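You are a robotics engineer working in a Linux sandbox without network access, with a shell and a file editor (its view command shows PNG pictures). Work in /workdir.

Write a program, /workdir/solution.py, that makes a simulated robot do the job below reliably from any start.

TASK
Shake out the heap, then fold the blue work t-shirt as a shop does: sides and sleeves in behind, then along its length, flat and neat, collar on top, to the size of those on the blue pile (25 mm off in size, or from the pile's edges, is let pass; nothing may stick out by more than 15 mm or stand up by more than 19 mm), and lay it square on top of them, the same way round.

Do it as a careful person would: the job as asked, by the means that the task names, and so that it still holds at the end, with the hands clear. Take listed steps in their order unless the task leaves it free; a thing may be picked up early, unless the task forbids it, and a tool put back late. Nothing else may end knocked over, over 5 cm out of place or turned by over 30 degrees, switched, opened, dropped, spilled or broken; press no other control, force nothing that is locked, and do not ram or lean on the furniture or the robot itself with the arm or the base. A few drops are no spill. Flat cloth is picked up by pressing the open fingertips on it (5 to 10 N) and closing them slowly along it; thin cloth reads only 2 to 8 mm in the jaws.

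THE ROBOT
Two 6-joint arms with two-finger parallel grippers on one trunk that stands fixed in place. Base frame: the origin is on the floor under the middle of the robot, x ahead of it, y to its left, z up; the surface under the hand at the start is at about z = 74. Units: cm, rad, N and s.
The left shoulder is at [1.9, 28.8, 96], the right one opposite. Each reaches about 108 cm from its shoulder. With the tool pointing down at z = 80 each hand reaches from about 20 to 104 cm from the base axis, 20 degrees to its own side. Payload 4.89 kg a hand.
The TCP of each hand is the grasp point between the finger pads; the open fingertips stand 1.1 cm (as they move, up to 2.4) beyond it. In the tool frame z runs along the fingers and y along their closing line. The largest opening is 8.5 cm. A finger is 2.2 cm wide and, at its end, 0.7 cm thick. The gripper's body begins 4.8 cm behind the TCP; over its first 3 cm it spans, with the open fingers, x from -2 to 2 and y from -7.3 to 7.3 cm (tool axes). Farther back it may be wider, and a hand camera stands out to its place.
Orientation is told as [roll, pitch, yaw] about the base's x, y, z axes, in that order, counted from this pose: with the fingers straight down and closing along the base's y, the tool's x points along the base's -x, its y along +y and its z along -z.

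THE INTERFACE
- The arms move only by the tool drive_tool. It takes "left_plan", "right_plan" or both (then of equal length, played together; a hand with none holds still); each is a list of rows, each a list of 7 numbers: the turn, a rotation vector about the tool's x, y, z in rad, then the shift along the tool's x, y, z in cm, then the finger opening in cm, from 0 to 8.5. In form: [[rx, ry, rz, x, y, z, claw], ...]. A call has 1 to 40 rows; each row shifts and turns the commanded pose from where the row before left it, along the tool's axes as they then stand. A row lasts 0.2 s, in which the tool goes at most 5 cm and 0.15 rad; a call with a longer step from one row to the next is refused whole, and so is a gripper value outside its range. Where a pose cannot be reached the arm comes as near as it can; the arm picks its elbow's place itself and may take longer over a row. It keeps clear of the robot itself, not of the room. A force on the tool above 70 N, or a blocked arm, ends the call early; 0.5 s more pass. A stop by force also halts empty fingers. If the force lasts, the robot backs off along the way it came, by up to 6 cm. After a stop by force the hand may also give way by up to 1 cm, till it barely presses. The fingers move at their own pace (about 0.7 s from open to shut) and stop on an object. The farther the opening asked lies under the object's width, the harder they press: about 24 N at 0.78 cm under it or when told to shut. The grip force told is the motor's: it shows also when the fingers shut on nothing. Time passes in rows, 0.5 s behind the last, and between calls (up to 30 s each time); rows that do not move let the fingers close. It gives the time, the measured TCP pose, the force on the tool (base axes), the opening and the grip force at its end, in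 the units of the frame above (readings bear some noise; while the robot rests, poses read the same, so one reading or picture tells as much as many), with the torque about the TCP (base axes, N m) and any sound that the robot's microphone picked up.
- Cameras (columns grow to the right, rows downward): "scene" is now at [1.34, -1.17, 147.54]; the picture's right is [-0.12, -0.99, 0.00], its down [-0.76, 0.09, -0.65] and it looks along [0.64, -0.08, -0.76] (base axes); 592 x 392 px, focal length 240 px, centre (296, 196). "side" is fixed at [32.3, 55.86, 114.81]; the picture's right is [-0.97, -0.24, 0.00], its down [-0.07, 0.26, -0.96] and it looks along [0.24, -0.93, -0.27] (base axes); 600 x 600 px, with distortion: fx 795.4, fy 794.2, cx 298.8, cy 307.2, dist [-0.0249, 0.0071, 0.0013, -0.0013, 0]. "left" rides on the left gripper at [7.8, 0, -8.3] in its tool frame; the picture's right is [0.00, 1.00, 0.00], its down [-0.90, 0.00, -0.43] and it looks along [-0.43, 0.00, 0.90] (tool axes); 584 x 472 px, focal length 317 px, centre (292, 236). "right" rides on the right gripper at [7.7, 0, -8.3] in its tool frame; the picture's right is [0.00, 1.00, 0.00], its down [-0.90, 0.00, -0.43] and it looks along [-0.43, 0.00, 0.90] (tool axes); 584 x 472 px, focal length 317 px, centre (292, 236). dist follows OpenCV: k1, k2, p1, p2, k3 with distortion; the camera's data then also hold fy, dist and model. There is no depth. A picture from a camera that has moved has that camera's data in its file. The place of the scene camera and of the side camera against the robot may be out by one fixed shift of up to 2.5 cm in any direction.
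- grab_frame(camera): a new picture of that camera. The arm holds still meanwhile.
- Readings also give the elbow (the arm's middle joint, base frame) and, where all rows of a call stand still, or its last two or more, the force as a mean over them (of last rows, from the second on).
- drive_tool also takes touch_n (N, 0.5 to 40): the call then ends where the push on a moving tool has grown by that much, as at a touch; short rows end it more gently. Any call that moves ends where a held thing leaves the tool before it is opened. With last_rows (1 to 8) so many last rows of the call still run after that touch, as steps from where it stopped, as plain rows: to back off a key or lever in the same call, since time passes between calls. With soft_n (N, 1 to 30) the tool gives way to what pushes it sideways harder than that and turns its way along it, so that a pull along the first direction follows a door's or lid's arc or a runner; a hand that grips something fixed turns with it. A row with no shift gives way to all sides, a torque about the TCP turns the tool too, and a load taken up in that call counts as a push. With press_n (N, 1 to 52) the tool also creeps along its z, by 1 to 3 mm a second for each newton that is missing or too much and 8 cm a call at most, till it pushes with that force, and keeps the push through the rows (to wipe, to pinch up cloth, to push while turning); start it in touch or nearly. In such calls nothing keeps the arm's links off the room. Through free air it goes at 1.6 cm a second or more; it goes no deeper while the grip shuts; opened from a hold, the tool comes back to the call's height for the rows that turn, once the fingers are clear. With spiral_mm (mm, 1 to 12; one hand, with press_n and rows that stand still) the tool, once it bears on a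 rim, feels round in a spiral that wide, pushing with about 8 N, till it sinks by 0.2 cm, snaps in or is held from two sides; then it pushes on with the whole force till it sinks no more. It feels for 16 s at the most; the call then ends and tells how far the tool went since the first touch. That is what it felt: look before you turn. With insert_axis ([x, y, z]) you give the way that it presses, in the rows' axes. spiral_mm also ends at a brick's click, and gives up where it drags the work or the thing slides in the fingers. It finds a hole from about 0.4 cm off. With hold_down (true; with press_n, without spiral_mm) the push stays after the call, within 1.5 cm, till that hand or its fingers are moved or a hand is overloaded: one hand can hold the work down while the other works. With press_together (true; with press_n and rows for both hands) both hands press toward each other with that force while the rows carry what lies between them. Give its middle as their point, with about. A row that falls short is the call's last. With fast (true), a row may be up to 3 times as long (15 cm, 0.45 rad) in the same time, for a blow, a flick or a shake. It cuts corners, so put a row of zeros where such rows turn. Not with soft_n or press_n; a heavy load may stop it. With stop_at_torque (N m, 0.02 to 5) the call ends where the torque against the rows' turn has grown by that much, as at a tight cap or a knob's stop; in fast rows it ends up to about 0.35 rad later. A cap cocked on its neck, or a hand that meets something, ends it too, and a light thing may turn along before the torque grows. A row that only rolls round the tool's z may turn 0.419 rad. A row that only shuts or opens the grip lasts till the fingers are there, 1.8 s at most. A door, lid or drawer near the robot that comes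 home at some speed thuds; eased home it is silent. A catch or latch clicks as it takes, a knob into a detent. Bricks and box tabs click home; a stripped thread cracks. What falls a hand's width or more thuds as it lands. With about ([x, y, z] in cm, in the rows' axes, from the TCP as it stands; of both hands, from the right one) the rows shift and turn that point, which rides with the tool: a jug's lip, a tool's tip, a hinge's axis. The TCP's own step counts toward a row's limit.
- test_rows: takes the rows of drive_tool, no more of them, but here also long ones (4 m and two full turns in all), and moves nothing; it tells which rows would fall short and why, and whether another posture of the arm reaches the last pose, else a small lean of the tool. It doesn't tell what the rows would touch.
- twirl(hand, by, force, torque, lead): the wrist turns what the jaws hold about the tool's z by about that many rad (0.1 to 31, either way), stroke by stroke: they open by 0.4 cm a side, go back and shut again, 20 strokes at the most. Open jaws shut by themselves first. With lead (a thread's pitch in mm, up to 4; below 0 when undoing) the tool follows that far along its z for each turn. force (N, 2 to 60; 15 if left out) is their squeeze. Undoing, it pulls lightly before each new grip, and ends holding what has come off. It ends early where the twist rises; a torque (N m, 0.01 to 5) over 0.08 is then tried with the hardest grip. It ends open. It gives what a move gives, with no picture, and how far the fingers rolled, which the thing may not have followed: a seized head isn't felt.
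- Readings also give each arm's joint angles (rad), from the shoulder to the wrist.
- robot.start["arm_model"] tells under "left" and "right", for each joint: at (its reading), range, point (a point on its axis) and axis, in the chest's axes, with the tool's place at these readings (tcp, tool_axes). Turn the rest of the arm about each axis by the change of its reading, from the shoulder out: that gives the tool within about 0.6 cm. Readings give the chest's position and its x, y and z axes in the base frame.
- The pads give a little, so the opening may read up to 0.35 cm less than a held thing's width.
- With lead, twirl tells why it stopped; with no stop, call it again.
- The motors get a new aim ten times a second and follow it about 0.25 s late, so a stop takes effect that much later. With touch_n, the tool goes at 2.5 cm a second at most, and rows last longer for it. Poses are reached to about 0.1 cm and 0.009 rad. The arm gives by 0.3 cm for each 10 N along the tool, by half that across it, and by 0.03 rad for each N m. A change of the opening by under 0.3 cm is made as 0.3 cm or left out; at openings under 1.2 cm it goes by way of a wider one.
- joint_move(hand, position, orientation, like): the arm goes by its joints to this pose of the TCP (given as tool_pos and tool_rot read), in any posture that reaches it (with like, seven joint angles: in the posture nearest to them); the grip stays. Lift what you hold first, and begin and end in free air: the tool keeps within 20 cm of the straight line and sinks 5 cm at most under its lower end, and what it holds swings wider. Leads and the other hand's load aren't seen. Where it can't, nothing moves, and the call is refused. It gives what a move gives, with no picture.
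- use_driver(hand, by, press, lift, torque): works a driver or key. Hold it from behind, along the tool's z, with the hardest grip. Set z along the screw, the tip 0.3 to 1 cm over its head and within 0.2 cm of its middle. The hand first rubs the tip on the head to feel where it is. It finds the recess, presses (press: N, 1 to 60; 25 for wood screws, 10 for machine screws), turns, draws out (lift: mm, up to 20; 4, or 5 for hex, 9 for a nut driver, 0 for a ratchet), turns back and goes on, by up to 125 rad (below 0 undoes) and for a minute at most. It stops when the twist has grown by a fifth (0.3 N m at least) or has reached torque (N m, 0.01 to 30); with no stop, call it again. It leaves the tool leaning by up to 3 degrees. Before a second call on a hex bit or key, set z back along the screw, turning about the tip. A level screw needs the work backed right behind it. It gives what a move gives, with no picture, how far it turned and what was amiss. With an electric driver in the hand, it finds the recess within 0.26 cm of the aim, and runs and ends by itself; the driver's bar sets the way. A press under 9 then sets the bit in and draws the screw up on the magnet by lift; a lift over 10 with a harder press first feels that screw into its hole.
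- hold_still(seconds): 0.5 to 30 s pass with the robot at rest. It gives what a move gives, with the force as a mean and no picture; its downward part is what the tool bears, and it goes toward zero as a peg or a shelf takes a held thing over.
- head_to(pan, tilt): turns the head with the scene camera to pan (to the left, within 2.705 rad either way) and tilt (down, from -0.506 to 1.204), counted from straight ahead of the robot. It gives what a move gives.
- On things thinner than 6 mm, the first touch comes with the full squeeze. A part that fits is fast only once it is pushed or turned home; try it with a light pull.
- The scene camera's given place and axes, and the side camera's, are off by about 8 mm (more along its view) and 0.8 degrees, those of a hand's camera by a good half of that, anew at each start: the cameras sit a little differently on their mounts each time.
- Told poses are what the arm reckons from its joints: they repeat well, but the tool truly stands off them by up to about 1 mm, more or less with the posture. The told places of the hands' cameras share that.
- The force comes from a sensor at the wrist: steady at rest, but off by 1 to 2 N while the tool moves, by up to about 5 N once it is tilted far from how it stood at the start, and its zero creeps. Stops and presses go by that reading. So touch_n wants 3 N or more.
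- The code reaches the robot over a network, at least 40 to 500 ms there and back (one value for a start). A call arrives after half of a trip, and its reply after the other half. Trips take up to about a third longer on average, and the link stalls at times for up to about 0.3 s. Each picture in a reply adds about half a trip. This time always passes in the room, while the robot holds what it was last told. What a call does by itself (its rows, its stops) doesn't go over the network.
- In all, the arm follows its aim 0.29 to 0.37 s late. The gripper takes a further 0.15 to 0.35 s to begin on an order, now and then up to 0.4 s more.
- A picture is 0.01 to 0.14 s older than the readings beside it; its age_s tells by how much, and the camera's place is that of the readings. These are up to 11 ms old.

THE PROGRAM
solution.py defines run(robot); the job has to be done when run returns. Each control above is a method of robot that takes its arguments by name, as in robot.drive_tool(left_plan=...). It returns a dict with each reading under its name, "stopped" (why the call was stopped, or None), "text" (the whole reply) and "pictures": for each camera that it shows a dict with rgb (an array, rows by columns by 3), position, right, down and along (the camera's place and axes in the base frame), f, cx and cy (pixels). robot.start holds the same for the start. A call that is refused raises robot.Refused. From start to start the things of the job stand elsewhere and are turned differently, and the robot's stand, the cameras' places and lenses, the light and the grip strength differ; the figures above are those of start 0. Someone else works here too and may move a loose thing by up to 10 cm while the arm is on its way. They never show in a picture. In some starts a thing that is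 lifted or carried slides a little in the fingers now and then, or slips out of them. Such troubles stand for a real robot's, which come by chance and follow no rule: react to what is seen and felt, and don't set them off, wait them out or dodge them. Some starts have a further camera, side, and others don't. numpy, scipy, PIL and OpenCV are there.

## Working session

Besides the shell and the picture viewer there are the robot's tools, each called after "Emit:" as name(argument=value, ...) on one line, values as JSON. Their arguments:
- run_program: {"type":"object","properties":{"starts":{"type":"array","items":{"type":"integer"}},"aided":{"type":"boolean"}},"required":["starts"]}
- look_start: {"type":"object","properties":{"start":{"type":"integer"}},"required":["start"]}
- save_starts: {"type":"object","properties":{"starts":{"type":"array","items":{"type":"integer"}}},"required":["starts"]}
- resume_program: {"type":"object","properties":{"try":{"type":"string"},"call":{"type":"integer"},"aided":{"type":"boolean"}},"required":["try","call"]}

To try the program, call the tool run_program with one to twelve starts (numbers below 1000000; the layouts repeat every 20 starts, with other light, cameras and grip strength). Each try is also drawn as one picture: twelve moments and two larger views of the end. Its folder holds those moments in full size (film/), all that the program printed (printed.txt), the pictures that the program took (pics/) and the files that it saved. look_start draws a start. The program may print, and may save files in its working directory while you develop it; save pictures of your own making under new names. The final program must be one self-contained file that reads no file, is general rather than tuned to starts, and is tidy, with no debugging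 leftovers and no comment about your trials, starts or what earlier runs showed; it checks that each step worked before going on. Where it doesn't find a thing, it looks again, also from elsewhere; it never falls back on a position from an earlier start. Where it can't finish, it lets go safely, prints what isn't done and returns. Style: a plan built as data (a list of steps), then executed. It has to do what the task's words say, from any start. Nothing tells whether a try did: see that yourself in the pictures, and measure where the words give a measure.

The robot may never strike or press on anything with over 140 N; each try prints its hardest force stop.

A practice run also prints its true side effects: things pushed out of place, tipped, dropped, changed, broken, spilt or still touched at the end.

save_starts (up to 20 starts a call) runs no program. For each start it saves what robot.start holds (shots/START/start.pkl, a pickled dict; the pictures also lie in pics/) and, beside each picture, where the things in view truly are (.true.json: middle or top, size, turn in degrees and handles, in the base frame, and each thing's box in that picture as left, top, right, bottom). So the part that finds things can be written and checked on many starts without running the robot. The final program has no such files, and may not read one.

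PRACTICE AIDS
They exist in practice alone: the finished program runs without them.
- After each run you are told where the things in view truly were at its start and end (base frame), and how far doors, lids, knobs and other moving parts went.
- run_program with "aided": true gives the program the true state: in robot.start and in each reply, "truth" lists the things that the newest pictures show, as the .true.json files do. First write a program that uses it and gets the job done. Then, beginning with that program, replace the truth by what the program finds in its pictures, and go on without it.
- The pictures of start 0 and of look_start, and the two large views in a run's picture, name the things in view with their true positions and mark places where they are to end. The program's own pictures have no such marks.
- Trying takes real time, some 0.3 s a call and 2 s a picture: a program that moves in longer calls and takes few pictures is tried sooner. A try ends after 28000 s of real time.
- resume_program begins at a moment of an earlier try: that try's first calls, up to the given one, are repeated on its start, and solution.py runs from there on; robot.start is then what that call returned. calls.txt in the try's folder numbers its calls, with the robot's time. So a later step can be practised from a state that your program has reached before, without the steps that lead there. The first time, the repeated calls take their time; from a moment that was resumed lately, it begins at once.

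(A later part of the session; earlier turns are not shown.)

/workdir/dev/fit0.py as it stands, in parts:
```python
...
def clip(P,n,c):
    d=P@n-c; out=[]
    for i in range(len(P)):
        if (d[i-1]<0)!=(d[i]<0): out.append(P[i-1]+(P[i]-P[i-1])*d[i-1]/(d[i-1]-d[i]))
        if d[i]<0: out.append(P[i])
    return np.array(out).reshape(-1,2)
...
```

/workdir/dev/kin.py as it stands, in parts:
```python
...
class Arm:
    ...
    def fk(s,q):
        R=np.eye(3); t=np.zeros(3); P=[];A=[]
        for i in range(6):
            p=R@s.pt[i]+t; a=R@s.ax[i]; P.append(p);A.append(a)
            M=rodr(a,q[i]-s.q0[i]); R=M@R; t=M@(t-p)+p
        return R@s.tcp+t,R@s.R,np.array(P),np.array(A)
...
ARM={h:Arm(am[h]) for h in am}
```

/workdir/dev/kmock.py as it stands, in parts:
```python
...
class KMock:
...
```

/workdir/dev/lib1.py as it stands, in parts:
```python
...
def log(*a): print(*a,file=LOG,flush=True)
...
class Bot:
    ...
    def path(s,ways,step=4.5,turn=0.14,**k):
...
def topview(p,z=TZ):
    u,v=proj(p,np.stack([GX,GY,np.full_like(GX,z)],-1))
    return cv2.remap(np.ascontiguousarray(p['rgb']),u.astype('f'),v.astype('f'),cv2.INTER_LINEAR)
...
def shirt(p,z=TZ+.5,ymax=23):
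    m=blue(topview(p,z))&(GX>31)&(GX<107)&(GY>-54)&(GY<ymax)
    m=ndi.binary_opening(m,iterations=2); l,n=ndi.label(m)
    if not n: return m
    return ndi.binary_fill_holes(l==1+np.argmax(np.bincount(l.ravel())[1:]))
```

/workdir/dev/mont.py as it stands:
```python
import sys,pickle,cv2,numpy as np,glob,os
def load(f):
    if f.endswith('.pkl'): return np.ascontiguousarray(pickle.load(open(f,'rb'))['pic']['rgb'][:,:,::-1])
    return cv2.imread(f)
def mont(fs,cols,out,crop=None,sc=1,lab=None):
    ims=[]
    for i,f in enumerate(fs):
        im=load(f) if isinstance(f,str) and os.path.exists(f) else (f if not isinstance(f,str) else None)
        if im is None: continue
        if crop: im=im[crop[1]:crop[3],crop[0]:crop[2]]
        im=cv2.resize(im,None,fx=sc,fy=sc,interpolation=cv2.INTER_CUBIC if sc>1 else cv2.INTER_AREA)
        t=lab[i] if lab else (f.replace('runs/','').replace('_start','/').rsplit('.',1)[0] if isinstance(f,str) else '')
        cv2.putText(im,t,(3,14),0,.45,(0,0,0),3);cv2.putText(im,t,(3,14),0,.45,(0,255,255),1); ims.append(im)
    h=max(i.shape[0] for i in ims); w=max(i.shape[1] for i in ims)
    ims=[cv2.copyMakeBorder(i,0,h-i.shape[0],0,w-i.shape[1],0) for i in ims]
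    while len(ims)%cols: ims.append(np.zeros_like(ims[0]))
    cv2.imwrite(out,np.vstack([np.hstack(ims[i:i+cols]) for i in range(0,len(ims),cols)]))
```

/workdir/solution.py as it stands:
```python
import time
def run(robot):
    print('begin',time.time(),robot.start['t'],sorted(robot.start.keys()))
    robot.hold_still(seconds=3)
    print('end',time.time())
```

View /workdir/tmp/a.png

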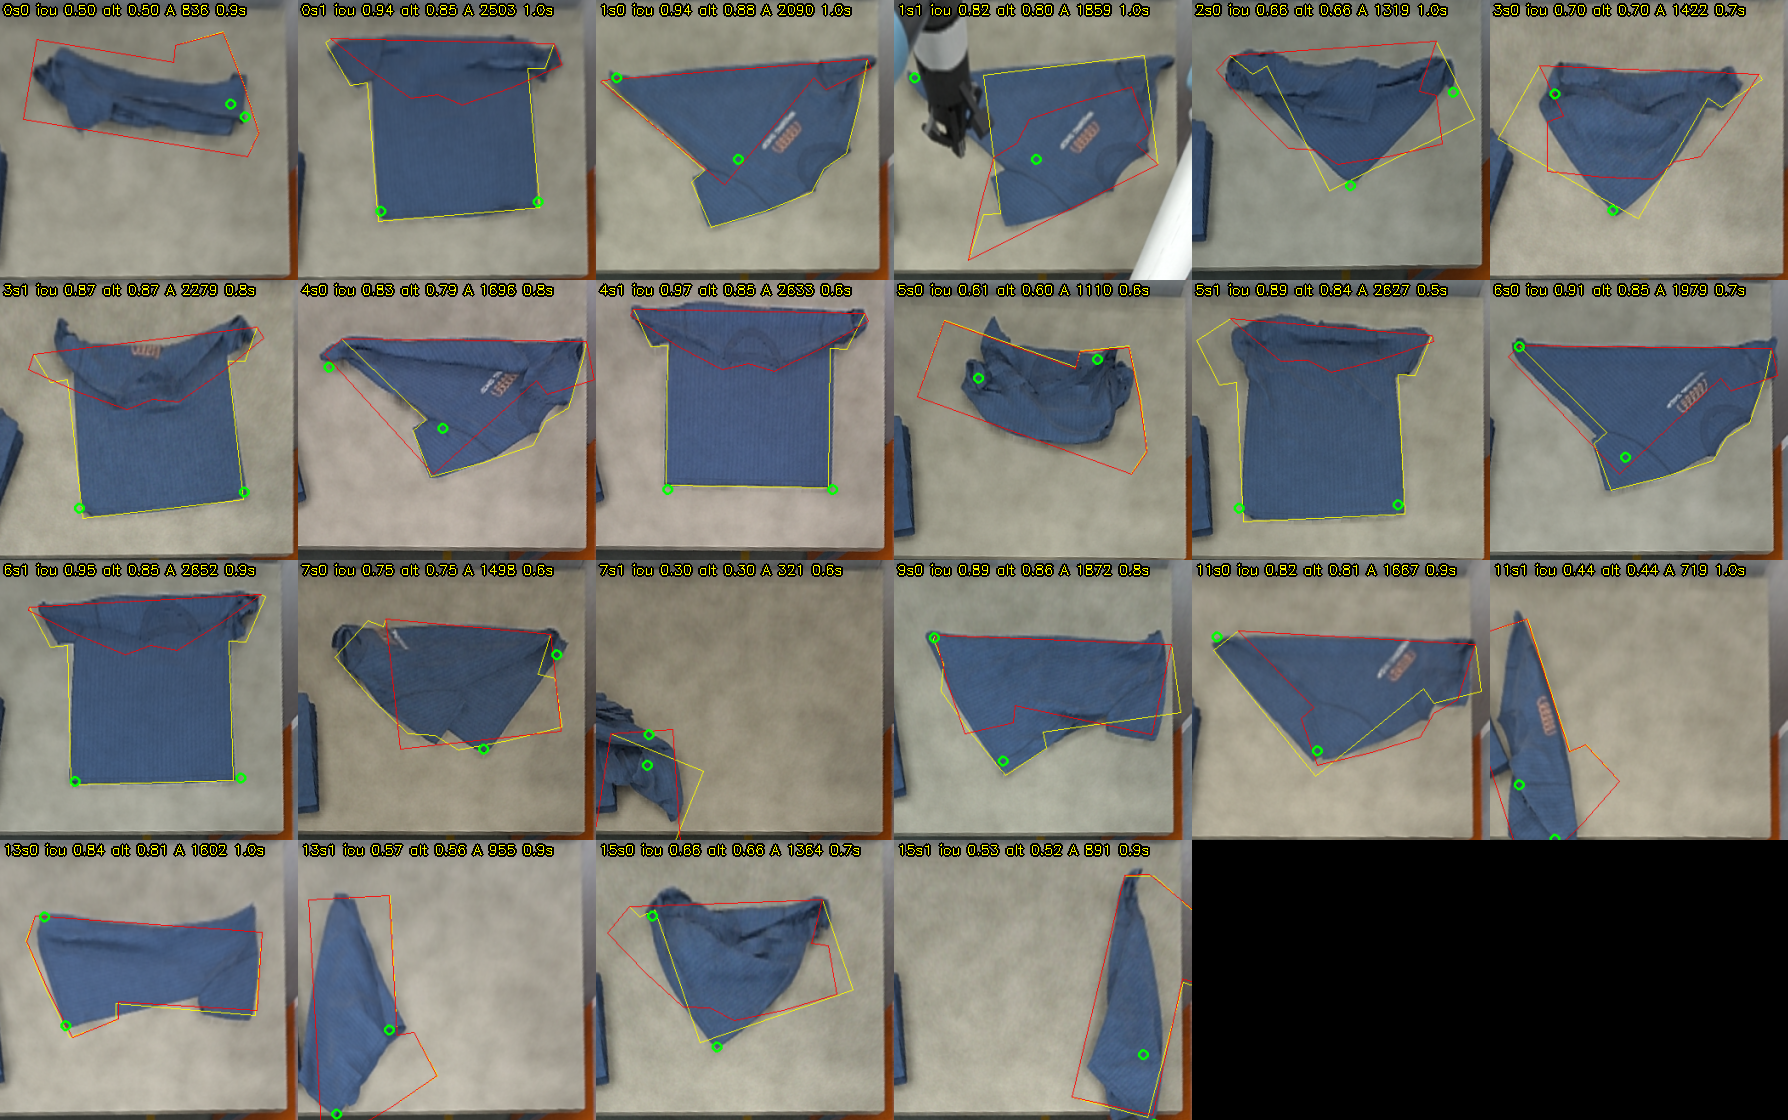

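```bash
cd /workdir; cat > tmp/t4.py <<'E'
import sys,os; sys.path.insert(0,'/workdir/dev'); os.chdir('/workdir/tmp/m')
from lib1 import *
from mont import mont
ims=[];lab=[]
def ribs(im,m,per):
    g=np.log(im.astype('f').sum(2)+30); w=ndi.binary_erosion(m,iterations=2).astype('f')
    g=(g-cv2.GaussianBlur(g*w,(0,0),3)/(cv2.GaussianBlur(w,(0,0),3)+1e-3))*w
    g=np.clip(g,-.03,.03); I,J=np.indices(g.shape); E=[]; A=np.radians(np.arange(0,180,7.5))
    for a in A:
        ph=2*np.pi*(-I*np.sin(a)+J*np.cos(a))/(per*S)
        e=sum(cv2.GaussianBlur((g*f(ph)).astype('f'),(0,0),1.6*S)**2 for f in (np.cos,np.sin)); E.append(cv2.GaussianBlur(e,(0,0),1.*S))
    E=np.array(E); z=(E**2*np.exp(2j*A)[:,None,None]).sum(0)/((E**2).sum(0)+1e-30)
    return z
for s,n in [(0,'flat'),(3,'flat'),(4,'flat'),(6,'flat'),(1,'s0'),(3,'s0'),(4,'s0'),(6,'s0'),(7,'s0'),(9,'s0'),(11,'s0'),(13,'s0')]:
    d=pickle.load(open(f'/workdir/runs/004_start{s}/{n}.pkl','rb')); m=shirt(d['pic'],ymax=24); im=topview(d['pic'])
    if n=='flat':
        g=im[120:200,300:400].astype('f').sum(2).mean(0); g=(g-g.mean())*np.hanning(100); F=np.abs(np.fft.rfft(g,1000)); k=F[80:].argmax()+80; print(s,'period',1000/k/S,F[k]/25/im[120:200,300:400].astype('f').sum(2).mean())
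    z=ribs(im,m,1.45); o=np.ascontiguousarray(im[:,:,::-1])
    for i in range(0,m.shape[0],12):
        for j in range(0,m.shape[1],12):
            if m[i,j]:
                a=np.angle(z[i,j])/2; r=5; cv2.line(o,(int(j-r*np.sin(a)),int(i-r*np.cos(a))),(int(j+r*np.sin(a)),int(i+r*np.cos(a))),(0,255,255) if abs(z[i,j])>.8 else (0,0,255),1)
    ims.append(o[20:330,190:540]); lab.append(f'{s}{n}')
mont(ims,4,'/workdir/tmp/a.png',lab=lab)
E
python3 tmp/t4.py
```

```text
0 period 1.243781094527363 0.01900221774415886
3 period 1.25 0.007565425886386256
4 period 1.2376237623762376 0.02131197435543783
6 period 1.2315270935960592 0.01048501711008646
```

View /workdir/tmp/a.png

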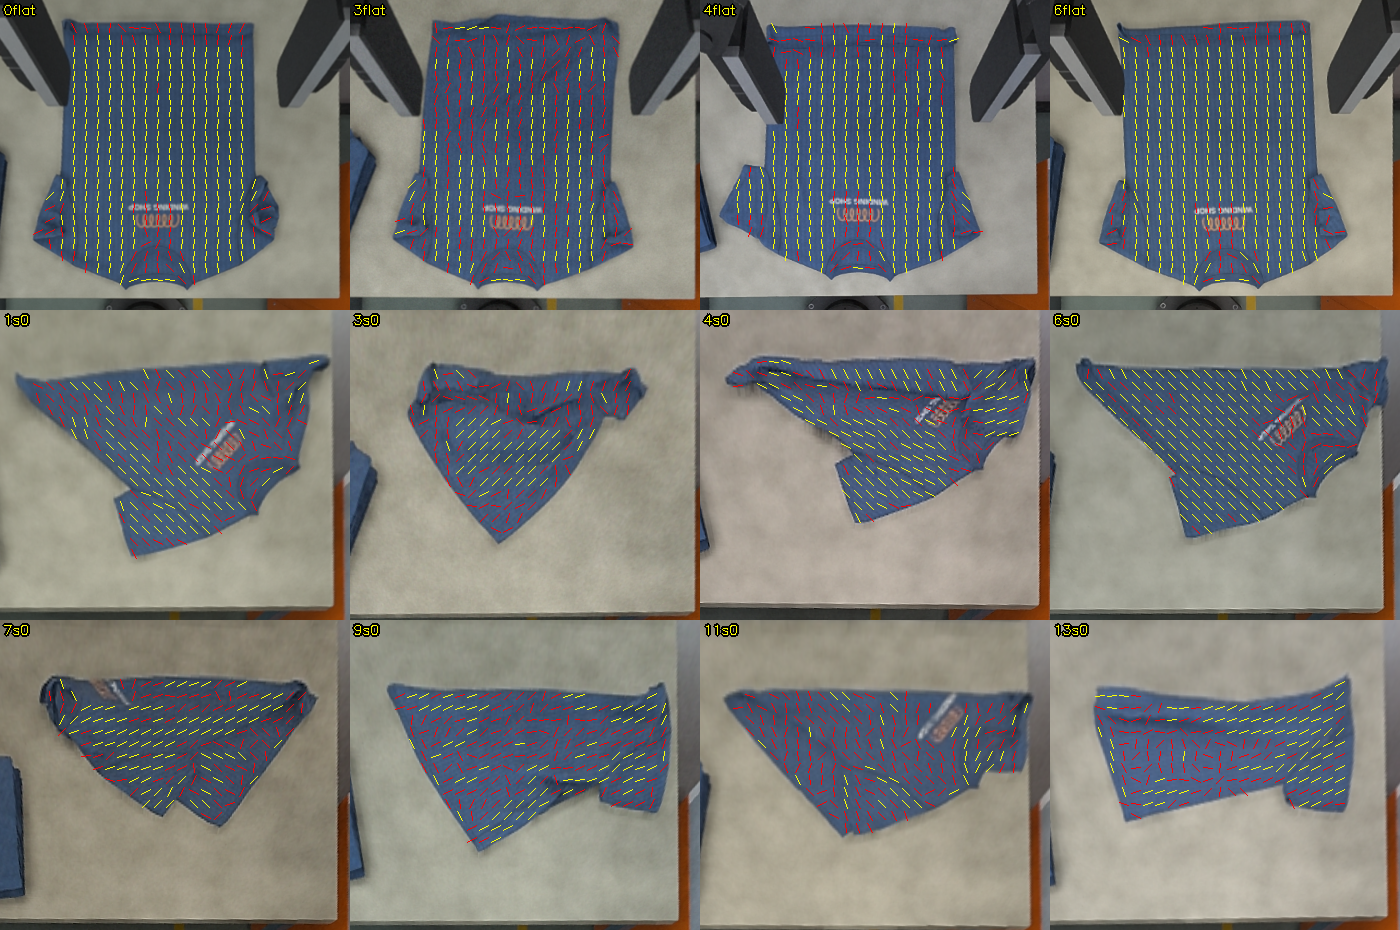

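```bash
cd /workdir; cat > dev/base.py <<'E'
from dataclasses import dataclass, replace

import cv2
import numpy as np
from scipy import ndimage, optimize
from scipy.spatial.transform import Rotation

HANDS = ('left', 'right')
SIDE = {'left': 1, 'right': -1}
OTHER = {'left': 'right', 'right': 'left'}
BENCH_Z = 74.0


def unit(v):
    v = np.asarray(v, float)
    return v / max(np.linalg.norm(v), 1e-9)


def heading(angle):
    return np.array([np.cos(angle), np.sin(angle)])


def angle_of(v):
    return float(np.arctan2(v[1], v[0]))


def left_of(v):
    return np.array([-v[1], v[0]])


def turning(angle):
    return np.array([heading(angle), left_of(heading(angle))]).T


def half_turn_near(angle, middle):
    """The angle, give or take half turns, that is nearest to middle."""
    return (angle - middle + np.pi / 2) % np.pi - np.pi / 2 + middle


# ---------------------------------------------------------------- moving

DOWN = np.diag([-1.0, 1.0, -1.0])


def tool_axes(yaw, lean):
    """Tool axes for fingers turned by yaw, then tipped toward the horizontal vector lean (rad)."""
    return (Rotation.from_rotvec([lean[1], -lean[0], 0]) * Rotation.from_rotvec([0, 0, yaw])).as_matrix() @ DOWN


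def lean_for(hand, point):
    """The least lean that brings a point in reach and keeps the wrist off the side walls."""
    out = np.array([point[0] - 6, point[1] - 42 * SIDE[hand]])
    radius = np.sqrt(max(out @ out - 13.3 ** 2, 1))
    tilts = np.arange(0, 1.21, 0.02)
    stretch = np.hypot(radius - 24.2 * np.sin(tilts) - 10 * np.cos(tilts),
                       point[2] - 96 + 24.2 * np.cos(tilts) - 10 * np.sin(tilts))
    lean = unit(out) * (tilts[np.argmax(stretch < 78.5)] if stretch.min() < 78.5 else tilts[stretch.argmin()])
    aside = point[1] * SIDE[hand] - (46 if hand == 'left' else 38)
    if aside > 0:
        lean[1] = SIDE[hand] * max(lean[1] * SIDE[hand], min(aside / 22, 0.8))
    return lean


def to(point=None, yaw=None, lean=None, claw=None, by=None):
    """One hand's aim. What is left out stays; a new point without a lean gets the lean it needs."""
    return dict(point=point, yaw=yaw, lean=lean, claw=claw, by=by)


class Arms:
    """Turns lists of waypoints into drive_tool rows. A waypoint is a dict: hand -> to(...), and
    optionally 'step' (cm a row), 'rows' (at least so many) and 'gently' (the claw moves row by row)."""

    def __init__(self, robot):
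        self.robot, self.reading = robot, robot.start
        self.claw = {h: 0.0 if self.width(h) < 1.2 else min(self.width(h), 8.5) for h in HANDS}
        self.yaw = {h: 0.0 for h in HANDS}

    def call(self, control, **arguments):
        reply = getattr(self.robot, control)(**arguments)
        if 'left_tool_pos' in reply:
            self.reading = reply
        return reply

    def picture(self, camera):
        return self.call('grab_frame', camera=camera)['pictures'][camera]

    def place(self, hand):
        return np.array(self.reading[hand + '_tool_pos'], float)

    def axes(self, hand):
        return Rotation.from_euler('xyz', self.reading[hand + '_tool_rot']).as_matrix() @ DOWN

    def width(self, hand):
        return self.reading[hand + '_grip_width']

    def state(self, hand):
        """x, y, z, yaw, lean x, lean y, claw."""
        axes = self.axes(hand)
        lean = unit(axes[:2, 2]) * np.arccos(np.clip(-axes[2, 2], -1, 1))
        upright = Rotation.from_rotvec([-lean[1], lean[0], 0]).as_matrix() @ axes
        yaw = self.yaw[hand] + (angle_of(-upright[:2, 0]) - self.yaw[hand] + np.pi) % (2 * np.pi) - np.pi
        return np.r_[self.place(hand), yaw, lean, self.claw[hand]]

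    @staticmethod
    def _aim(hand, state, aim):
        state = state.copy()
        if aim['point'] is not None:
            state[:3], state[4:6] = aim['point'], lean_for(hand, aim['point'])
        if aim['by'] is not None:
            state[:3] += aim['by']
        for key, where in (('yaw', 3), ('lean', slice(4, 6)), ('claw', 6)):
            if aim[key] is not None:
                state[where] = aim[key]
        return state

    def _rows(self, hand, track):
        point, axes, rows = self.place(hand), self.axes(hand), []
        for state in track:
            new = tool_axes(state[3], state[4:6])
            row = np.r_[Rotation.from_matrix(axes.T @ new).as_rotvec(), axes.T @ (state[:3] - point), state[6]]
            rows.append(row.tolist())
            point, axes = state[:3], new
        self.yaw[hand], self.claw[hand] = track[-1][3], float(track[-1][6])
        return rows

    def move(self, waypoints, **options):
        """Plays the waypoints, in fast rows unless options are given. Returns why it stopped, or None."""
        options = options or dict(fast=True)
        step, turn = (11.0, 0.33) if options.get('fast') else (4.0, 0.12)
        hands = [h for h in HANDS if any(h in w for w in waypoints)]
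        now, track = {h: self.state(h) for h in hands}, {h: [] for h in hands}
        for way in waypoints:
            aim = {h: self._aim(h, now[h], way.get(h, to())) for h in hands}
            count = way.get('rows', 1)
            for change in (aim[h] - now[h] for h in hands):
                count = max(count, np.linalg.norm(change[:3]) / way.get('step', step), np.linalg.norm(change[3:6]) / turn)
            count = int(np.ceil(count - 1e-6))
            for h in hands:
                states = np.linspace(now[h], aim[h], count + 1)[1:]
                if not way.get('gently'):
                    states[:, 6] = aim[h][6]
                track[h] += list(states)
            now = aim
        for first in range(0, len(track[hands[0]]), 40):
            plans = {h + '_plan': self._rows(h, track[h][first:first + 40]) for h in hands}
            stopped = self.call('drive_tool', **plans, **options)['stopped']
            if stopped:
                return stopped
        return None


def parked(hand):
    return to([50, 42 * SIDE[hand], 108], 0, claw=4)


# ---------------------------------------------------------------- seeing

PIXELS = 4.0                                    # of the plan view, per cm
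CORNER = np.array([16.0, -64.0])                # base x, y of the plan view's first pixel
GRID = CORNER + np.stack(np.indices((392, 568)), -1) / PIXELS


def plan_view(pictures, z):
    """The pictures blended into one view from above of the plane at height z, and where it is valid."""
    total, weights = np.zeros(GRID.shape[:2] + (3,)), np.zeros(GRID.shape[:2])
    for picture in pictures:
        rays = np.dstack([GRID, np.full(GRID.shape[:2], z)]) - picture['position']
        depth = np.maximum(rays @ picture['along'], 1e-3)
        u = picture['cx'] + picture['f'] * (rays @ picture['right']) / depth
        v = picture['cy'] + picture['f'] * (rays @ picture['down']) / depth
        rgb = np.ascontiguousarray(picture['rgb'])
        margin = np.min([u, rgb.shape[1] - 1 - u, v, picture.get('last_row', rgb.shape[0] - 1) - v], 0)
        weight = np.clip(margin / 25, 0, 1) ** 2
        total += weight[..., None] * cv2.remap(rgb, u.astype('f'), v.astype('f'), cv2.INTER_LINEAR)
        weights += weight
    return (total / np.maximum(weights, 1e-9)[..., None]).astype('f'), weights > 0


def hand_picture(arms, hand):
    """A hand camera's picture, marked to be used only above the fingertips."""
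    picture = dict(arms.picture(hand))
    picture['last_row'] = picture['cy'] + 0.18 * picture['f']
    return picture


def camera_aim(camera_point, tilt, yaw=0.0):
    """The aim that puts a hand's camera at a point, looking down and by tilt ahead."""
    lean = heading(yaw) * (tilt + 0.444)
    return to(np.asarray(camera_point) - tool_axes(yaw, lean) @ [7.8, 0, -8.3], yaw, lean, 8.5)


def blue(view):
    red, green, blue_ = cv2.GaussianBlur(view, (0, 0), 0.8).transpose(2, 0, 1)
    return ((blue_ - red) / (blue_ + red + 12) > 0.17) & (green < 150)


def largest(mask):
    labels, count = ndimage.label(ndimage.binary_opening(mask, iterations=2))
    if not count:
        return np.zeros_like(mask)
    return ndimage.binary_fill_holes(labels == 1 + np.bincount(labels.ravel())[1:].argmax())


def outline(mask):
    contours, _ = cv2.findContours(mask.astype('u1'), cv2.RETR_EXTERNAL, cv2.CHAIN_APPROX_NONE)
    return CORNER + max(contours, key=len)[:, 0, ::-1] / PIXELS


@dataclass
class Box:
    """A rectangle on the bench; axis is the unit vector along its length."""
    middle: np.ndarray
    axis: np.ndarray
    length: float
    width: float

    def local(self, points):
        return (points - self.middle) @ np.array([self.axis, left_of(self.axis)]).T

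    def at(self, along, across):
        return self.middle + along * self.axis + across * left_of(self.axis)

    def covers(self, points, margin=0.0):
        return (np.abs(self.local(points)) < np.array([self.length, self.width]) / 2 + margin).all(-1)


def box_round(mask, toward=(1, 0), trim=0.6):
    """The snuggest rectangle round a mask, but for stray bits, with its axis roughly along toward."""
    points, boxes = GRID[mask][::3], []
    for angle in angle_of(toward) + np.radians(np.arange(-35, 35, 0.5)):
        low, high = np.percentile(points @ turning(angle), [trim, 100 - trim], axis=0)
        size = (high - low) / (1 - trim / 50)
        boxes.append(Box(turning(angle) @ (low + high) / 2, heading(angle), *size))
    return min(boxes, key=lambda box: box.length * box.width)
E
cat > dev/hooks.py <<'E'

# ---- practice-only logging
import time as _time, pickle as _pickle
_LOG=open('log.txt','w')
def log(*a): print(*[np.round(x,2).tolist() if isinstance(x,np.ndarray) else (round(x,2) if isinstance(x,float) else x) for x in a],file=_LOG,flush=True)
_call=Arms.call; _N=[0]
def _logged(s,name,**k):
    t=_time.time(); t0=s.reading['t']; o=_call(s,name,**k); _N[0]+=1; L=s.reading
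    if name=='grab_frame':
        _pickle.dump({'pic':o['pictures'][k['camera']],'truth':o.get('truth')},open(f'p{_N[0]:03d}.pkl','wb'))
        tr=[x for x in (o.get('truth') or []) if x.get('name','').startswith('blue')]
        log(f"#{_N[0]} pic {k['camera']}",*[{a:x[a] for a in x if a not in('name','corners','centre','box')} for x in tr]); return o
    extra=[l[:150] for l in o.get('text','').split('\n') if 'reach' in l or 'short' in l or 'sound' in l]
    log(f"#{_N[0]} t={L['t']} dt={L['t']-t0:.1f} n={max([len(v) for a,v in k.items() if a.endswith('plan')]+[0])} real={_time.time()-t:.0f}", *[f"| {h[0]} {np.round(L[h+'_tool_pos'],1).tolist()} w={L[h+'_grip_width']} F={L[h+'_wrist_force']}".replace(', ',',') for h in HANDS],(o.get('stopped') or '')[:110],*extra)
    return o
Arms.call=_logged
def keep(name,view,mask=None,marks=()):
    im=np.ascontiguousarray(np.clip(view[:,:,::-1],0,255).astype('u1'))
    _pickle.dump({'view':im,'mask':mask,'marks':marks},open(f'v{_N[0]:03d}_{name}.pkl','wb'))
E
cat > dev/expB.py <<'E'

def tip_height(opening,tilt): return (2.5-.75*(opening/7)**2)*np.cos(tilt)+1.1*np.sin(tilt)
def jaw_yaw(hand,closing): return half_turn_near(angle_of(closing)-np.pi/2,-.5*SIDE[hand])
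def pinch(arms,grips,z=BENCH_Z,opening=4.0,before=()):
    """grips: hand -> (point, closing direction)"""
    over,near,down={},{},{}
    for h,(point,closing) in grips.items():
        yaw=jaw_yaw(h,closing); lean=lean_for(h,[*point,z+3]); tilt=np.linalg.norm(lean)
        if tilt>.01:
            radial=half_turn_near(angle_of(lean),yaw); yaw=radial+np.clip(yaw-radial,-.6,.6)
            lean=heading(yaw)*tilt**2/(heading(yaw)@lean); tilt=np.linalg.norm(lean)
        p=np.r_[point-unit(lean)*(2.4*np.sin(tilt)-min(tilt*3,1)*.8*np.cos(tilt)),z+tip_height(opening,tilt)+.45]
        over[h],near[h],down[h]=(to(p+[0,0,k],yaw,lean,opening) for k in (11,2,0))
    arms.move([*before,over,near,{**down,'rows':2}])
    arms.move([{h:to() for h in grips},{**{h:to(claw=0) for h in grips},'rows':5,'gently':True}],press_n=7)
def survey(arms,name,y,z=BENCH_Z+.3,before=(),pile=None):
    arms.move([*before,dict(left=parked('left'),right=camera_aim([56,y,126],-.03))]); pics=[hand_picture(arms,'right')]
    arms.move([dict(right=camera_aim([58,y,126],.62))]); pics.append(hand_picture(arms,'right'))
    view,valid=plan_view(pics,z); m=blue(view)&valid&(GRID[...,0]<108)&(GRID[...,1]>-55)
    if pile is not None: m&=~pile.covers(GRID,1.5)
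    m=largest(m); keep(name,view,m); return view,m
def look_pile(arms,xy,before=()):
    arms.move([*before,dict(left=camera_aim([xy[0]+6,xy[1]-3,128],.1),right=parked('right'))]); view,valid=plan_view([hand_picture(arms,'left')],77.5)
    m=largest(blue(view)&valid&(GRID[...,1]>21)&(GRID[...,1]<70)); box=box_round(m); keep('pile',view,m); log('pile',box.middle,np.degrees(angle_of(box.axis)),box.length,box.width); return box
def both(middle,z,span,angle=0.,yaws=None,lean=None,claw=None,**k):
    return {**{h:to([*(np.asarray(middle)+SIDE[h]*span/2*left_of(heading(angle))),z],None if yaws is None else yaws[h]+angle,lean,claw) for h in HANDS},**k}
def extreme(mask,d):
    P=GRID[mask]; return P[np.argsort(P@d)[-6:]].mean(0)
def rise(k=10): return {h:to(by=[0,0,k]) for h in HANDS}
def lay(arms,pile):
    view,m=survey(arms,'s1',-12,pile=pile)
    c={h:extreme(m,[-1,SIDE[h]*.6]) for h in HANDS}; e=unit(c['left']-c['right']); n=-left_of(e); log('hem',c['left'],c['right'])
    pinch(arms,{h:(c[h]+n*1.4-SIDE[h]*e*1.8,n) for h in HANDS})
    for h in HANDS: arms.picture(h)
    Y={h:arms.yaw[h]-angle_of(n) for h in HANDS}; top=150
    arms.move([rise(),both([46,-4],top,39,0,Y)])
    arms.move([{h:to(by=[0,SIDE[h]*6,0]) for h in HANDS}|{'step':1}],touch_n=3.5)
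    d=np.linalg.norm(arms.place('left')-arms.place('right'))-1.2; log('taut',d); arms.picture('scene')
    a=.06; at=lambda x:[x,-2+(x-100)*a]
    arms.move([both([46,-4],top-14,d,0,Y),both([46,-4],top,d,0,Y),both(at(27),top,d,a,Y,step=8),{'rows':2},both(at(27),top-20,d,a,Y),both(at(45),96,d,a,Y,step=8),both(at(85),82,d,a,Y,step=8),both(at(99),77.8,d,a,Y,step=5)])
    arms.picture('left'); arms.picture('scene')
    arms.move([{h:to(claw=2.5) for h in HANDS},{h:to(by=[3,0,.5]) for h in HANDS}|{'rows':2},{h:to(by=[-3,0,10]) for h in HANDS}])
def frame(m):
    P=GRID[m]; body=m&(GRID[...,0]>P[:,0].max()-34); b=box_round(body); L=b.local(P)
    top=np.sort(L[np.abs(L[:,1])<10,0])[4]; end=np.percentile(L[np.abs(L[:,1])<18,0],99.7)
    log('frame',b.at(top,0),np.degrees(angle_of(b.axis)),end-top,b.width)
    return Box(b.at(top,0),b.axis,end-top,b.width)
def edge(f,m,v,s):
    L=f.local(GRID[m]); q=L[np.abs(L[:,0]-v)<1,1]*s; return np.sort(q)[-4]
def flip(hand,f,v,u,W,inset=1.5):
    """waypoints that carry a side edge at u over the fold line"""
    s=SIDE[hand]; w=u-inset-W/2; ut=W/2-w+1.8; b=left_of(f.axis)*s
    P=lambda u,z:[*f.at(v,s*u),BENCH_Z+2.4+z]
    lean=lambda p,r:lean_for(hand,p)+b*r
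    mid=P(W/2+.5,.65*w+.5); end=P(ut,1.3)
    return [{hand:to(P(W/2+.75*w,.3*w+.5)),'step':5},{hand:to(mid),'step':5},{hand:to(end,lean=lean(end,.3)),'step':5},{hand:to(claw=2.5)},{hand:to(by=[*(-b*3),.7]),'rows':2},{hand:to(by=[0,0,9])}]
def merge(a,b): return [{**x,**y} for x,y in zip(a,b)]
def sides(arms,pile,W):
    view,m=survey(arms,'flat',-8,pile=pile); f=frame(m); b=left_of(f.axis)
    v=19; u={h:edge(f,m,v,SIDE[h]) for h in HANDS}; log('sleeves',u)
    pinch(arms,{h:(f.at(v,SIDE[h]*(u[h]-1.8)),b) for h in HANDS})
    arms.move(flip('left',f,v,u['left'],W,1.8)+[dict(left=to([*f.at(v,26),100]))]+flip('right',f,v,u['right'],W,1.8))
    view,m=survey(arms,'sleeves',-8,pile=pile)
    v=f.length-2.5; u={h:edge(f,m,v-1,SIDE[h]) for h in HANDS}; log('hem',u)
    pinch(arms,{h:(f.at(v,SIDE[h]*(u[h]-1.5)),b) for h in HANDS})
    arms.move(merge(*[flip(h,f,v,u[h],W) for h in HANDS]))
    return f
def length(arms,pile,f,LEN):
    view,m=survey(arms,'strip',-8,BENCH_Z+.8,pile=pile); log('profile',[(v,round(edge(f,m,v,1),1),round(edge(f,m,v,-1),1)) for v in range(6,int(f.length),6)])
    b=left_of(f.axis); L=f.local(GRID[m]); end=np.percentile(L[:,0],99.6); v=end-1.8
    u={h:edge(f,m,end-3,SIDE[h])-2.2 for h in HANDS}
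    pinch(arms,{h:(f.at(v,SIDE[h]*u[h]),b) for h in HANDS},z=BENCH_Z+.5)
    w=v-LEN; way=lambda v,z,lean=None,**k:{**{h:to([*f.at(v,SIDE[h]*(u[h]+.5)),BENCH_Z+2.4+z],lean=lean) for h in HANDS},'step':6,**k}
    arms.move([way(v-3,5),way(LEN+.35*w,.55*w),way(LEN-.2*w,.55*w,f.axis*.3),way(LEN-w+3,2.5,f.axis*.8),{h:to(claw=2.5) for h in HANDS},{h:to(by=[*(-f.axis*4),1.5]) for h in HANDS}|{'rows':2},rise()])
def transfer(arms,pile,f):
    view,m=survey(arms,'pack',-8,BENCH_Z+1.2,pile=pile); p=box_round(m,f.axis); log('pack',p.middle,np.degrees(angle_of(p.axis)),p.length,p.width)
    half=p.width/2-2.5
    pinch(arms,{h:(p.at(p.length/2-1.8,SIDE[h]*half),p.axis) for h in HANDS},z=BENCH_Z+.8,opening=5)
    a0=angle_of(p.axis); a=angle_of(pile.axis); Y={h:arms.yaw[h]-a0 for h in HANDS}; d=2*half+.5; H=p.length-2; Z=78+2.4; far=pile.length/2; end=-pile.length/2+1.5
    arms.move([both(p.at(p.length/2-4,0),BENCH_Z+9,d,a0,Y,step=5),both(p.at(-p.length/2+6,0),BENCH_Z+H,d,a0,Y,step=6),both(p.at(-p.length/2+6,0),Z+H+4,d,a0,Y,step=6)])
    arms.picture('scene')
    arms.move([both(pile.at(far+1,0),Z+H+3,d,a,Y,step=5),{'rows':3}])
    arms.picture('scene')
    arms.move([both(pile.at(far+1,0),Z+H-1,d,a,Y,step=3),both(pile.at(far-8,0),Z+H-6,d,a,Y,step=3),both(pile.at(end+7,0),Z+6,d,a,Y,pile.axis*.7,step=4),both(pile.at(end-1.5,0),Z+.8,d,a,Y,pile.axis*.8,step=3)])
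    arms.picture('scene'); arms.picture('right')
    arms.move([{h:to(claw=3) for h in HANDS},{h:to(by=[*(-pile.axis*4),2.5]) for h in HANDS}|{'rows':2},rise(14)])
def run(robot):
    arms=Arms(robot); pile=look_pile(arms,[58,43])
    lay(arms,pile); f=sides(arms,pile,28.6); length(arms,pile,f,37); transfer(arms,pile,f); look_pile(arms,pile.middle)
    arms.move([dict(left=camera_aim([30,pile.middle[1]-5,92],1.0))]); arms.picture('left')
E
cat > dev/mock.py <<'E'
import sys,os; sys.path.insert(0,'/workdir/dev')
from kmock import *
import cv2
CORNER=np.array([16.,-64.])
HALF=np.array([(2,0),(0,7.7),(6.8,21),(15.3,35),(28.4,28.8),(28,23.8),(69,23.8)]); OUT=np.vstack([HALF,HALF[:0:-1]*[1,-1]])
def R2(a): return np.array([[np.cos(a),-np.sin(a)],[np.sin(a),np.cos(a)]])
def texture(polys,pile):
    im=np.full((392,568,3),(60,70,70),'u1'); im[(32-16)*4:(109-16)*4,10*4:135*4]=(165,160,142)
    c,a=pile; box=np.array([(-18.6,-14.3),(18.6,-14.3),(18.6,14.3),(-18.6,14.3)])@R2(a).T+c
    for P in [box]+polys: cv2.fillPoly(im,[((P-CORNER)[:,::-1]*4).astype('i4')],(62,90,130))
    return im
def camera(s,cam):
    if cam=='scene': return dict(s.start['pictures']['scene'])
    x,Q,_,_=ARM[cam].fk(s.q[cam]); return dict(position=x+Q@[7.8,0,-8.3],right=Q@[0,1,0],down=Q@[-.903,0,-.429],along=Q@[-.429,0,.903],f=317,cx=292,cy=236,rgb=np.zeros((472,584,3),'u1'))
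def render(p,tex):
    v,u=np.indices(p['rgb'].shape[:2]); d=((u-p['cx'])[..., None]*p['right']+(v-p['cy'])[..., None]*p['down'])/p['f']+p['along']
    t=(74.5-p['position'][2])/np.minimum(d[...,2],-1e-3); X=(p['position'][:2]+t[...,None]*d[...,:2]-CORNER)*4
    return {**p,'rgb':cv2.remap(tex,X[...,1].astype('f'),X[...,0].astype('f'),cv2.INTER_LINEAR)}
def pile_of(n):
    t=[x for x in __import__('json').load(open(f'/workdir/shots/{n}/pics/000_scene.true.json'))['things'] if x['name'].startswith('folded')][0]
    return np.array(t['centre'][:2]),np.radians(t['yaw']+90)
E
cat dev/base.py dev/hooks.py dev/expB.py > solution.py
cat > tmp/t5.py <<'E'
import sys,os; sys.path.insert(0,'/workdir/dev'); sys.path.insert(0,'/workdir')
from mock import *
os.chdir('/workdir/tmp/m'); os.system('rm -f *.pkl')
import solution,inspect
n=int(sys.argv[1]); T=lambda P:P@R2(.06).T+[34,-6]
strip=OUT.copy(); strip[:,1]=strip[:,1].clip(-14.3,14.3); pack=strip.copy(); pack[:,0]=pack[:,0].clip(0,37)
St={'s1':[OUT*[-1,1]+[112,-12]],'flat':[T(OUT)],'sleeves':[T(OUT)],'strip':[T(strip)],'pack':[T(pack)]}
def pics(cam,s):
    name=[f.frame.f_locals['name'] for f in inspect.stack() if f.function=='survey']
    return {'pic':render(camera(s,cam),texture(St[name[0]] if name else [],pile_of(n))),'truth':None}
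solution.run(KMock(n,pics))
E
python3 tmp/t5.py 4; grep -v "pic " tmp/m/log.txt | sed 's/F=\[0,0,0\]//g' | cut -c1-200
```

```text
#1 t=1.5 dt=1.5 n=4 real=0 | l [75.0,40.1,124.9] w=8.5  | r [50.0,-42.0,108.0] w=4.0  Traceback (most recent call last):
  File "/workdir/tmp/t5.py", line 11, in <module>
    solution.run(KMock(n,pics))
    ~~~~~~~~~~~~^^^^^^^^^^^^^^^
  File "/workdir/solution.py", line 341, in run
    arms=Arms(robot); pile=look_pile(arms,[58,43])
                           ~~~~~~~~~^^^^^^^^^^^^^^
  File "/workdir/solution.py", line 276, in look_pile
    arms.move([*before,dict(left=camera_aim([xy[0]+6,xy[1]-3,128],.1),right=parked('right'))]); view,valid=plan_view([hand_picture(arms,'left')],77.5)
                                                                                                                      ~~~~~~~~~~~~^^^^^^^^^^^^^
  File "/workdir/solution.py", line 181, in hand_picture
    picture = dict(arms.picture(hand))
                   ~~~~~~~~~~~~^^^^^^
  File "/workdir/solution.py", line 85, in picture
    return self.call('grab_frame', camera=camera)['pictures'][camera]
           ~~~~~~~~~^^^^^^^^^^^^^^^^^^^^^^^^^^^^^
  File "/workdir/solution.py", line 242, in _logged
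    t=_time.time(); t0=s.reading['t']; o=_call(s,name,**k); _N[0]+=1; L=s.reading
                                         ~~~~~^^^^^^^^^^^^
  File "/workdir/solution.py", line 79, in call
    reply = getattr(self.robot, control)(**arguments)
  File "/workdir/dev/kmock.py", line 23, in grab_frame
    d=s.pics(camera,s); return s.rep(pictures={camera:d['pic']},truth=d['truth'])
  File "/workdir/tmp/t5.py", line 10, in pics
    return {'pic':render(camera(s,cam),texture(St[name[0]] if name else [],pile_of(n))),'truth':None}
                                                                           ~~~~~~~^^^
  File "/workdir/dev/mock.py", line 20, in pile_of
    t=[x for x in __import__('json').load(open(f'/workdir/shots/{n}/pics/000_scene.true.json'))['things'] if x['name'].startswith('folded')][0]
      ~~~~~~~~~~~~~~~~~~~~~~~~~~~~~~~~~~~~~~~~~~~~~~~~~~~~~~~~~~~~~~~~~~~~~~~~~~~~~~~~~~~~~~~~~~~~~~~~~~~~~~~~~~~~~~~~~~~~~~~~~~~~~~~~~~~~~~^^^
IndexError: list index out of range
```

```bash
cd /workdir; python3 - <<'E'
s=open('dev/mock.py').read()
s=s[:s.index('def pile_of')]+'''def pile_of(n):
    import json,glob
    fs=sorted(glob.glob(f'/workdir/shots/{n}/pics/*.true.json'))
    ts=[x for f in fs for x in json.load(open(f))['things']]
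    for f in glob.glob(f'/workdir/runs/00[34]_start{n}/t0.pkl'): ts+=pickle.load(open(f,'rb'))['truth']
    t=max([x for x in ts if x['name'].startswith('folded')],key=lambda x:x['centre'][2])
    return np.array(t['centre'][:2]),np.radians(t['yaw']+90)
'''
open('dev/mock.py','w').write(s)
E
python3 -c "
import sys; sys.path.insert(0,'dev')
from mock import *
for n in range(20):
    try: c,a=pile_of(n); print(n,c,round(np.degrees(a)),end='; ')
    except Exception as e: print(n,'none',end='; ')
"; echo
python3 tmp/t5.py 4; grep -v "pic " tmp/m/log.txt | sed 's/F=\[0,0,0\]//g' | cut -c1-200
```

```text
0 [55.9 43.6] -3; 1 [59.3 45.2] 9; 2 [59.3 40.5] -1; 3 [59.7 42.6] -18; 4 [60.1 44.4] 16; 5 [55.9 41.7] 7; 6 [58.5 43.1] -5; 7 [55.9 40.7] 5; 8 [57.  40.7] 5; 9 [59.5 42. ] 11; 10 [59.9 41.9] 14; 11 [58.3 42.4] -5; 12 [58.3 43.2] -2; 13 [58.1 44.8] 8; 14 [57.1 41.7] 6; 15 [58. 42.] 7; 16 [60.2 44.1] 12; 17 [57.4 42.8] 2; 18 [59.3 43.8] 8; 19 [60.7 44.8] -18; 
#1 t=1.5 dt=1.5 n=4 real=0 | l [75.0,40.1,124.9] w=8.5  | r [50.0,-42.0,108.0] w=4.0  Traceback (most recent call last):
  File "/workdir/tmp/t5.py", line 11, in <module>
    solution.run(KMock(n,pics))
    ~~~~~~~~~~~~^^^^^^^^^^^^^^^
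  File "/workdir/solution.py", line 341, in run
    arms=Arms(robot); pile=look_pile(arms,[58,43])
                           ~~~~~~~~~^^^^^^^^^^^^^^
  File "/workdir/solution.py", line 277, in look_pile
    m=largest(blue(view)&valid&(GRID[...,1]>21)&(GRID[...,1]<70)); box=box_round(m); keep('pile',view,m); log('pile',box.middle,np.degrees(angle_of(box.axis)),box.length,box.width); return box
                                                                       ~~~~~~~~~^^^
  File "/workdir/solution.py", line 231, in box_round
    low, high = np.percentile(points @ turning(angle), [trim, 100 - trim], axis=0)
                ~~~~~~~~~~~~~^^^^^^^^^^^^^^^^^^^^^^^^^^^^^^^^^^^^^^^^^^^^^^^^^^^^^
    return _quantile_unchecked(
        a, q, axis, out, overwrite_input, method, keepdims, weights)
    return _ureduce(a,
                    func=_quantile_ureduce_func,
    ...<5 lines>...
                    overwrite_input=overwrite_input,
                    method=method)
    r = func(a, **kwargs)
    result = _quantile(arr,
                       quantiles=q,
    ...<2 lines>...
                       out=out,
                       weights=wgt)
    slices_having_nans = np.isnan(arr[-1, ...])
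                                  ~~~^^^^^^^^^
IndexError: index -1 is out of bounds for axis 0 with size 0
```

```bash
cd /workdir/tmp/m; python3 -c "
import pickle,numpy as np,sys
sys.path.insert(0,'/workdir')
p=pickle.load(open('p002.pkl','rb'))['pic']
print({k:v for k,v in p.items() if k!='rgb'},p['rgb'][::100,::150].tolist())
import solution as s
v,ok=s.plan_view([p],77.5); print(ok.sum(),s.blue(v).sum(),v[170,430])
"
```

```text
{'position': array([ 64.05247195,  40.08752945, 127.94661385]), 'right': array([-4.06472557e-06,  9.99999943e-01,  3.39056729e-04]), 'down': array([ 5.50655207e-01, -2.80671787e-04,  8.34403239e-01]), 'along': array([ 8.34403286e-01,  1.90094974e-04, -5.50655174e-01]), 'f': 317, 'cx': 292, 'cy': 236} [[[165, 160, 142], [165, 160, 142], [165, 160, 142], [165, 160, 142]], [[165, 160, 142], [165, 160, 142], [165, 160, 142], [165, 160, 142]], [[0, 0, 0], [0, 0, 0], [0, 0, 0], [0, 0, 0]], [[0, 0, 0], [0, 0, 0], [0, 0, 0], [0, 0, 0]], [[0, 0, 0], [0, 0, 0], [0, 0, 0], [0, 0, 0]]]
45126 0 [0. 0. 0.]
```

```bash
cd /workdir; sed -i 's/(tilt + 0.444)/(tilt - 0.444)/' dev/base.py; cat dev/base.py dev/hooks.py dev/expB.py > solution.py; python3 tmp/t5.py 4; grep -v "pic " tmp/m/log.txt | sed 's/F=\[0,0,0\]//g' | cut -c1-200
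```

```text
call 31 {'arms': (8, array([-0.7,  3. ,  4. ])), 'left short': (8, np.float64(4.6), array([100.,   2.,  87.]))}
call 32 {'left jointstep': (0, np.float64(0.82))}
call 39 {'right jointstep': (3, np.float64(0.7))}
call 47 {'right short': (16, np.float64(18.9), array([ 81.,  38., 117.]))}
call 49 {'right short': (5, np.float64(5.7), array([ 79.,  37., 112.])), 'left short': (20, np.float64(8.0), array([40., 51., 81.]))}
call 52 {'left short': (4, np.float64(31.5), array([37., 52., 90.]))}
call 53 {'left short': (0, np.float64(0.6), array([40., 42., 72.])), 'left jointstep': (1, np.float64(0.88))}
call 55 {'left jointstep': (0, np.float64(0.82))}
#1 t=1.3 dt=1.3 n=3 real=0 | l [68.6,40.1,117.5] w=8.5  | r [50.0,-42.0,108.0] w=4.0  
pile [60.2, 44.13] 16.0 34.99 26.89
#3 t=2.6 dt=1.3 n=3 real=0 | l [50.0,42.0,108.0] w=4.0  | r [59.1,-12.0,115.0] w=8.5  
#5 t=3.7 dt=1.1 n=2 real=0 | l [50.0,42.0,108.0] w=4.0  | r [67.1,-12.0,119.2] w=8.5  
hem [43.17, 11.25] [43.17, -35.5]
#7 t=6.0 dt=2.3 n=8 real=0 | l [44.6,9.5,76.7] w=4.0  | r [44.6,-33.7,76.7] w=4.0  
#8 t=7.9 dt=1.9 n=6 real=0 | l [44.6,9.5,76.7] w=0.35  | r [44.6,-33.7,76.7] w=0.35  
#11 t=10.0 dt=2.1 n=7 real=0 | l [46.0,15.5,150.0] w=0.35  | r [46.0,-23.5,150.0] w=0.35  
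#12 t=11.9 dt=1.9 n=6 real=0 | l [46.0,21.5,150.0] w=0.35  | r [46.0,-29.5,150.0] w=0.35  
taut 49.77
#14 t=17.6 dt=5.7 n=25 real=0 | l [97.5,22.8,77.8] w=0.35  | r [100.5,-26.9,77.8] w=0.35  
#17 t=19.1 dt=1.5 n=4 real=0 | l [97.5,22.8,88.3] w=2.5  | r [100.5,-26.9,88.3] w=2.5  
#18 t=21.0 dt=1.9 n=6 real=0 | l [50.0,42.0,108.0] w=4.0  | r [59.2,-8.0,115.1] w=8.5  
#20 t=22.1 dt=1.1 n=2 real=0 | l [50.0,42.0,108.0] w=4.0  | r [67.1,-8.0,119.2] w=8.5  
frame [33.94, -4.78] 2.0 68.86 47.83
sleeves {'left': np.float64(30.159975636982782), 'right': np.float64(34.87022711266345)}
#22 t=24.4 dt=2.3 n=8 real=0 | l [51.9,24.2,76.7] w=4.0  | r [54.1,-37.2,76.7] w=4.0  
#23 t=26.3 dt=1.9 n=6 real=0 | l [51.9,24.2,76.7] w=0.35  | r [54.1,-37.2,76.7] w=0.35  
#24 t=33.2 dt=6.9 n=31 real=0 | l [52.0,21.9,100.0] w=2.5  | r [52.7,1.5,87.4] w=2.5  
#25 t=34.5 dt=1.3 n=3 real=0 | l [50.0,42.0,108.0] w=4.0  | r [59.1,-8.0,115.0] w=8.5  
#27 t=35.6 dt=1.1 n=2 real=0 | l [50.0,42.0,108.0] w=4.0  | r [67.1,-8.0,119.2] w=8.5  
hem {'left': np.float64(24.022440570379306), 'right': np.float64(23.518422706432744)}
#29 t=38.1 dt=2.5 n=9 real=0 | l [99.4,20.0,76.9] w=4.0  | r [101.0,-24.5,77.0] w=4.0  
#30 t=40.0 dt=1.9 n=6 real=0 | l [99.4,20.0,76.9] w=0.35  | r [101.0,-24.5,77.0] w=0.35  
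#31 t=42.5 dt=2.5 n=9 real=0 | l [98.7,2.9,83.4] w=2.5  | r [100.4,-7.8,87.4] w=2.5  
#32 t=44.6 dt=2.1 n=7 real=0 | l [50.0,42.0,108.0] w=4.0  | r [59.2,-8.0,115.0] w=8.5  
#34 t=45.7 dt=1.1 n=2 real=0 | l [50.0,42.0,108.0] w=4.0  | r [67.1,-8.0,119.2] w=8.5  
profile [(6, np.float64(12.6), np.float64(14.5)), (12, np.float64(12.9), np.float64(15.1)), (18, np.float64(13.2), np.float64(15.1)), (24, np.float64(13.2), np.float64(14.8)), (30, np.float64(13.5), n
#36 t=48.2 dt=2.5 n=9 real=0 | l [99.4,9.6,77.5] w=4.0  | r [100.4,-14.0,77.5] w=4.0  
#37 t=50.1 dt=1.9 n=6 real=0 | l [99.4,9.6,77.5] w=0.35  | r [100.4,-14.0,77.5] w=0.35  
#38 t=54.2 dt=4.1 n=17 real=0 | l [40.1,8.0,90.4] w=2.5  | r [40.9,-16.6,90.4] w=2.5  
#39 t=55.7 dt=1.5 n=4 real=0 | l [50.0,42.0,108.0] w=4.0  | r [59.2,-8.0,115.0] w=8.5  
#41 t=56.8 dt=1.1 n=2 real=0 | l [50.0,42.0,108.0] w=4.0  | r [67.1,-8.0,119.2] w=8.5  
pack [52.91, -5.12] 4.5 35.72 28.21
#43 t=59.3 dt=2.5 n=9 real=0 | l [68.0,7.7,77.4] w=5.0  | r [69.8,-15.4,77.4] w=5.0  
#44 t=61.2 dt=1.9 n=6 real=0 | l [68.0,7.7,77.4] w=0.35  | r [69.8,-15.4,77.4] w=0.35  
#45 t=63.9 dt=2.7 n=10 real=0 | l [40.2,5.8,118.1] w=0.35  | r [42.0,-17.9,118.1] w=0.35  
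#47 t=68.0 dt=4.1 n=17 real=0 | l [74.7,60.6,117.1] w=0.35  | r [79.8,36.4,99.9] w=0.35  
#49 t=72.9 dt=4.9 n=21 real=0 | l [41.3,52.7,74.0] w=0.35  | r [46.6,27.9,81.2] w=0.35  
#52 t=74.6 dt=1.7 n=5 real=0 | l [35.0,42.6,64.0] w=3.0  | r [42.8,26.8,97.7] w=3.0  
#53 t=76.7 dt=2.1 n=7 real=0 | l [70.7,41.1,117.6] w=8.5  | r [50.0,-42.0,108.0] w=4.0  
pile [60.36, 44.21] 15.5 35.03 26.92
#55 t=78.2 dt=1.5 n=4 real=0 | l [41.0,39.1,89.1] w=8.5  | r [50.0,-42.0,108.0] w=4.0  
```

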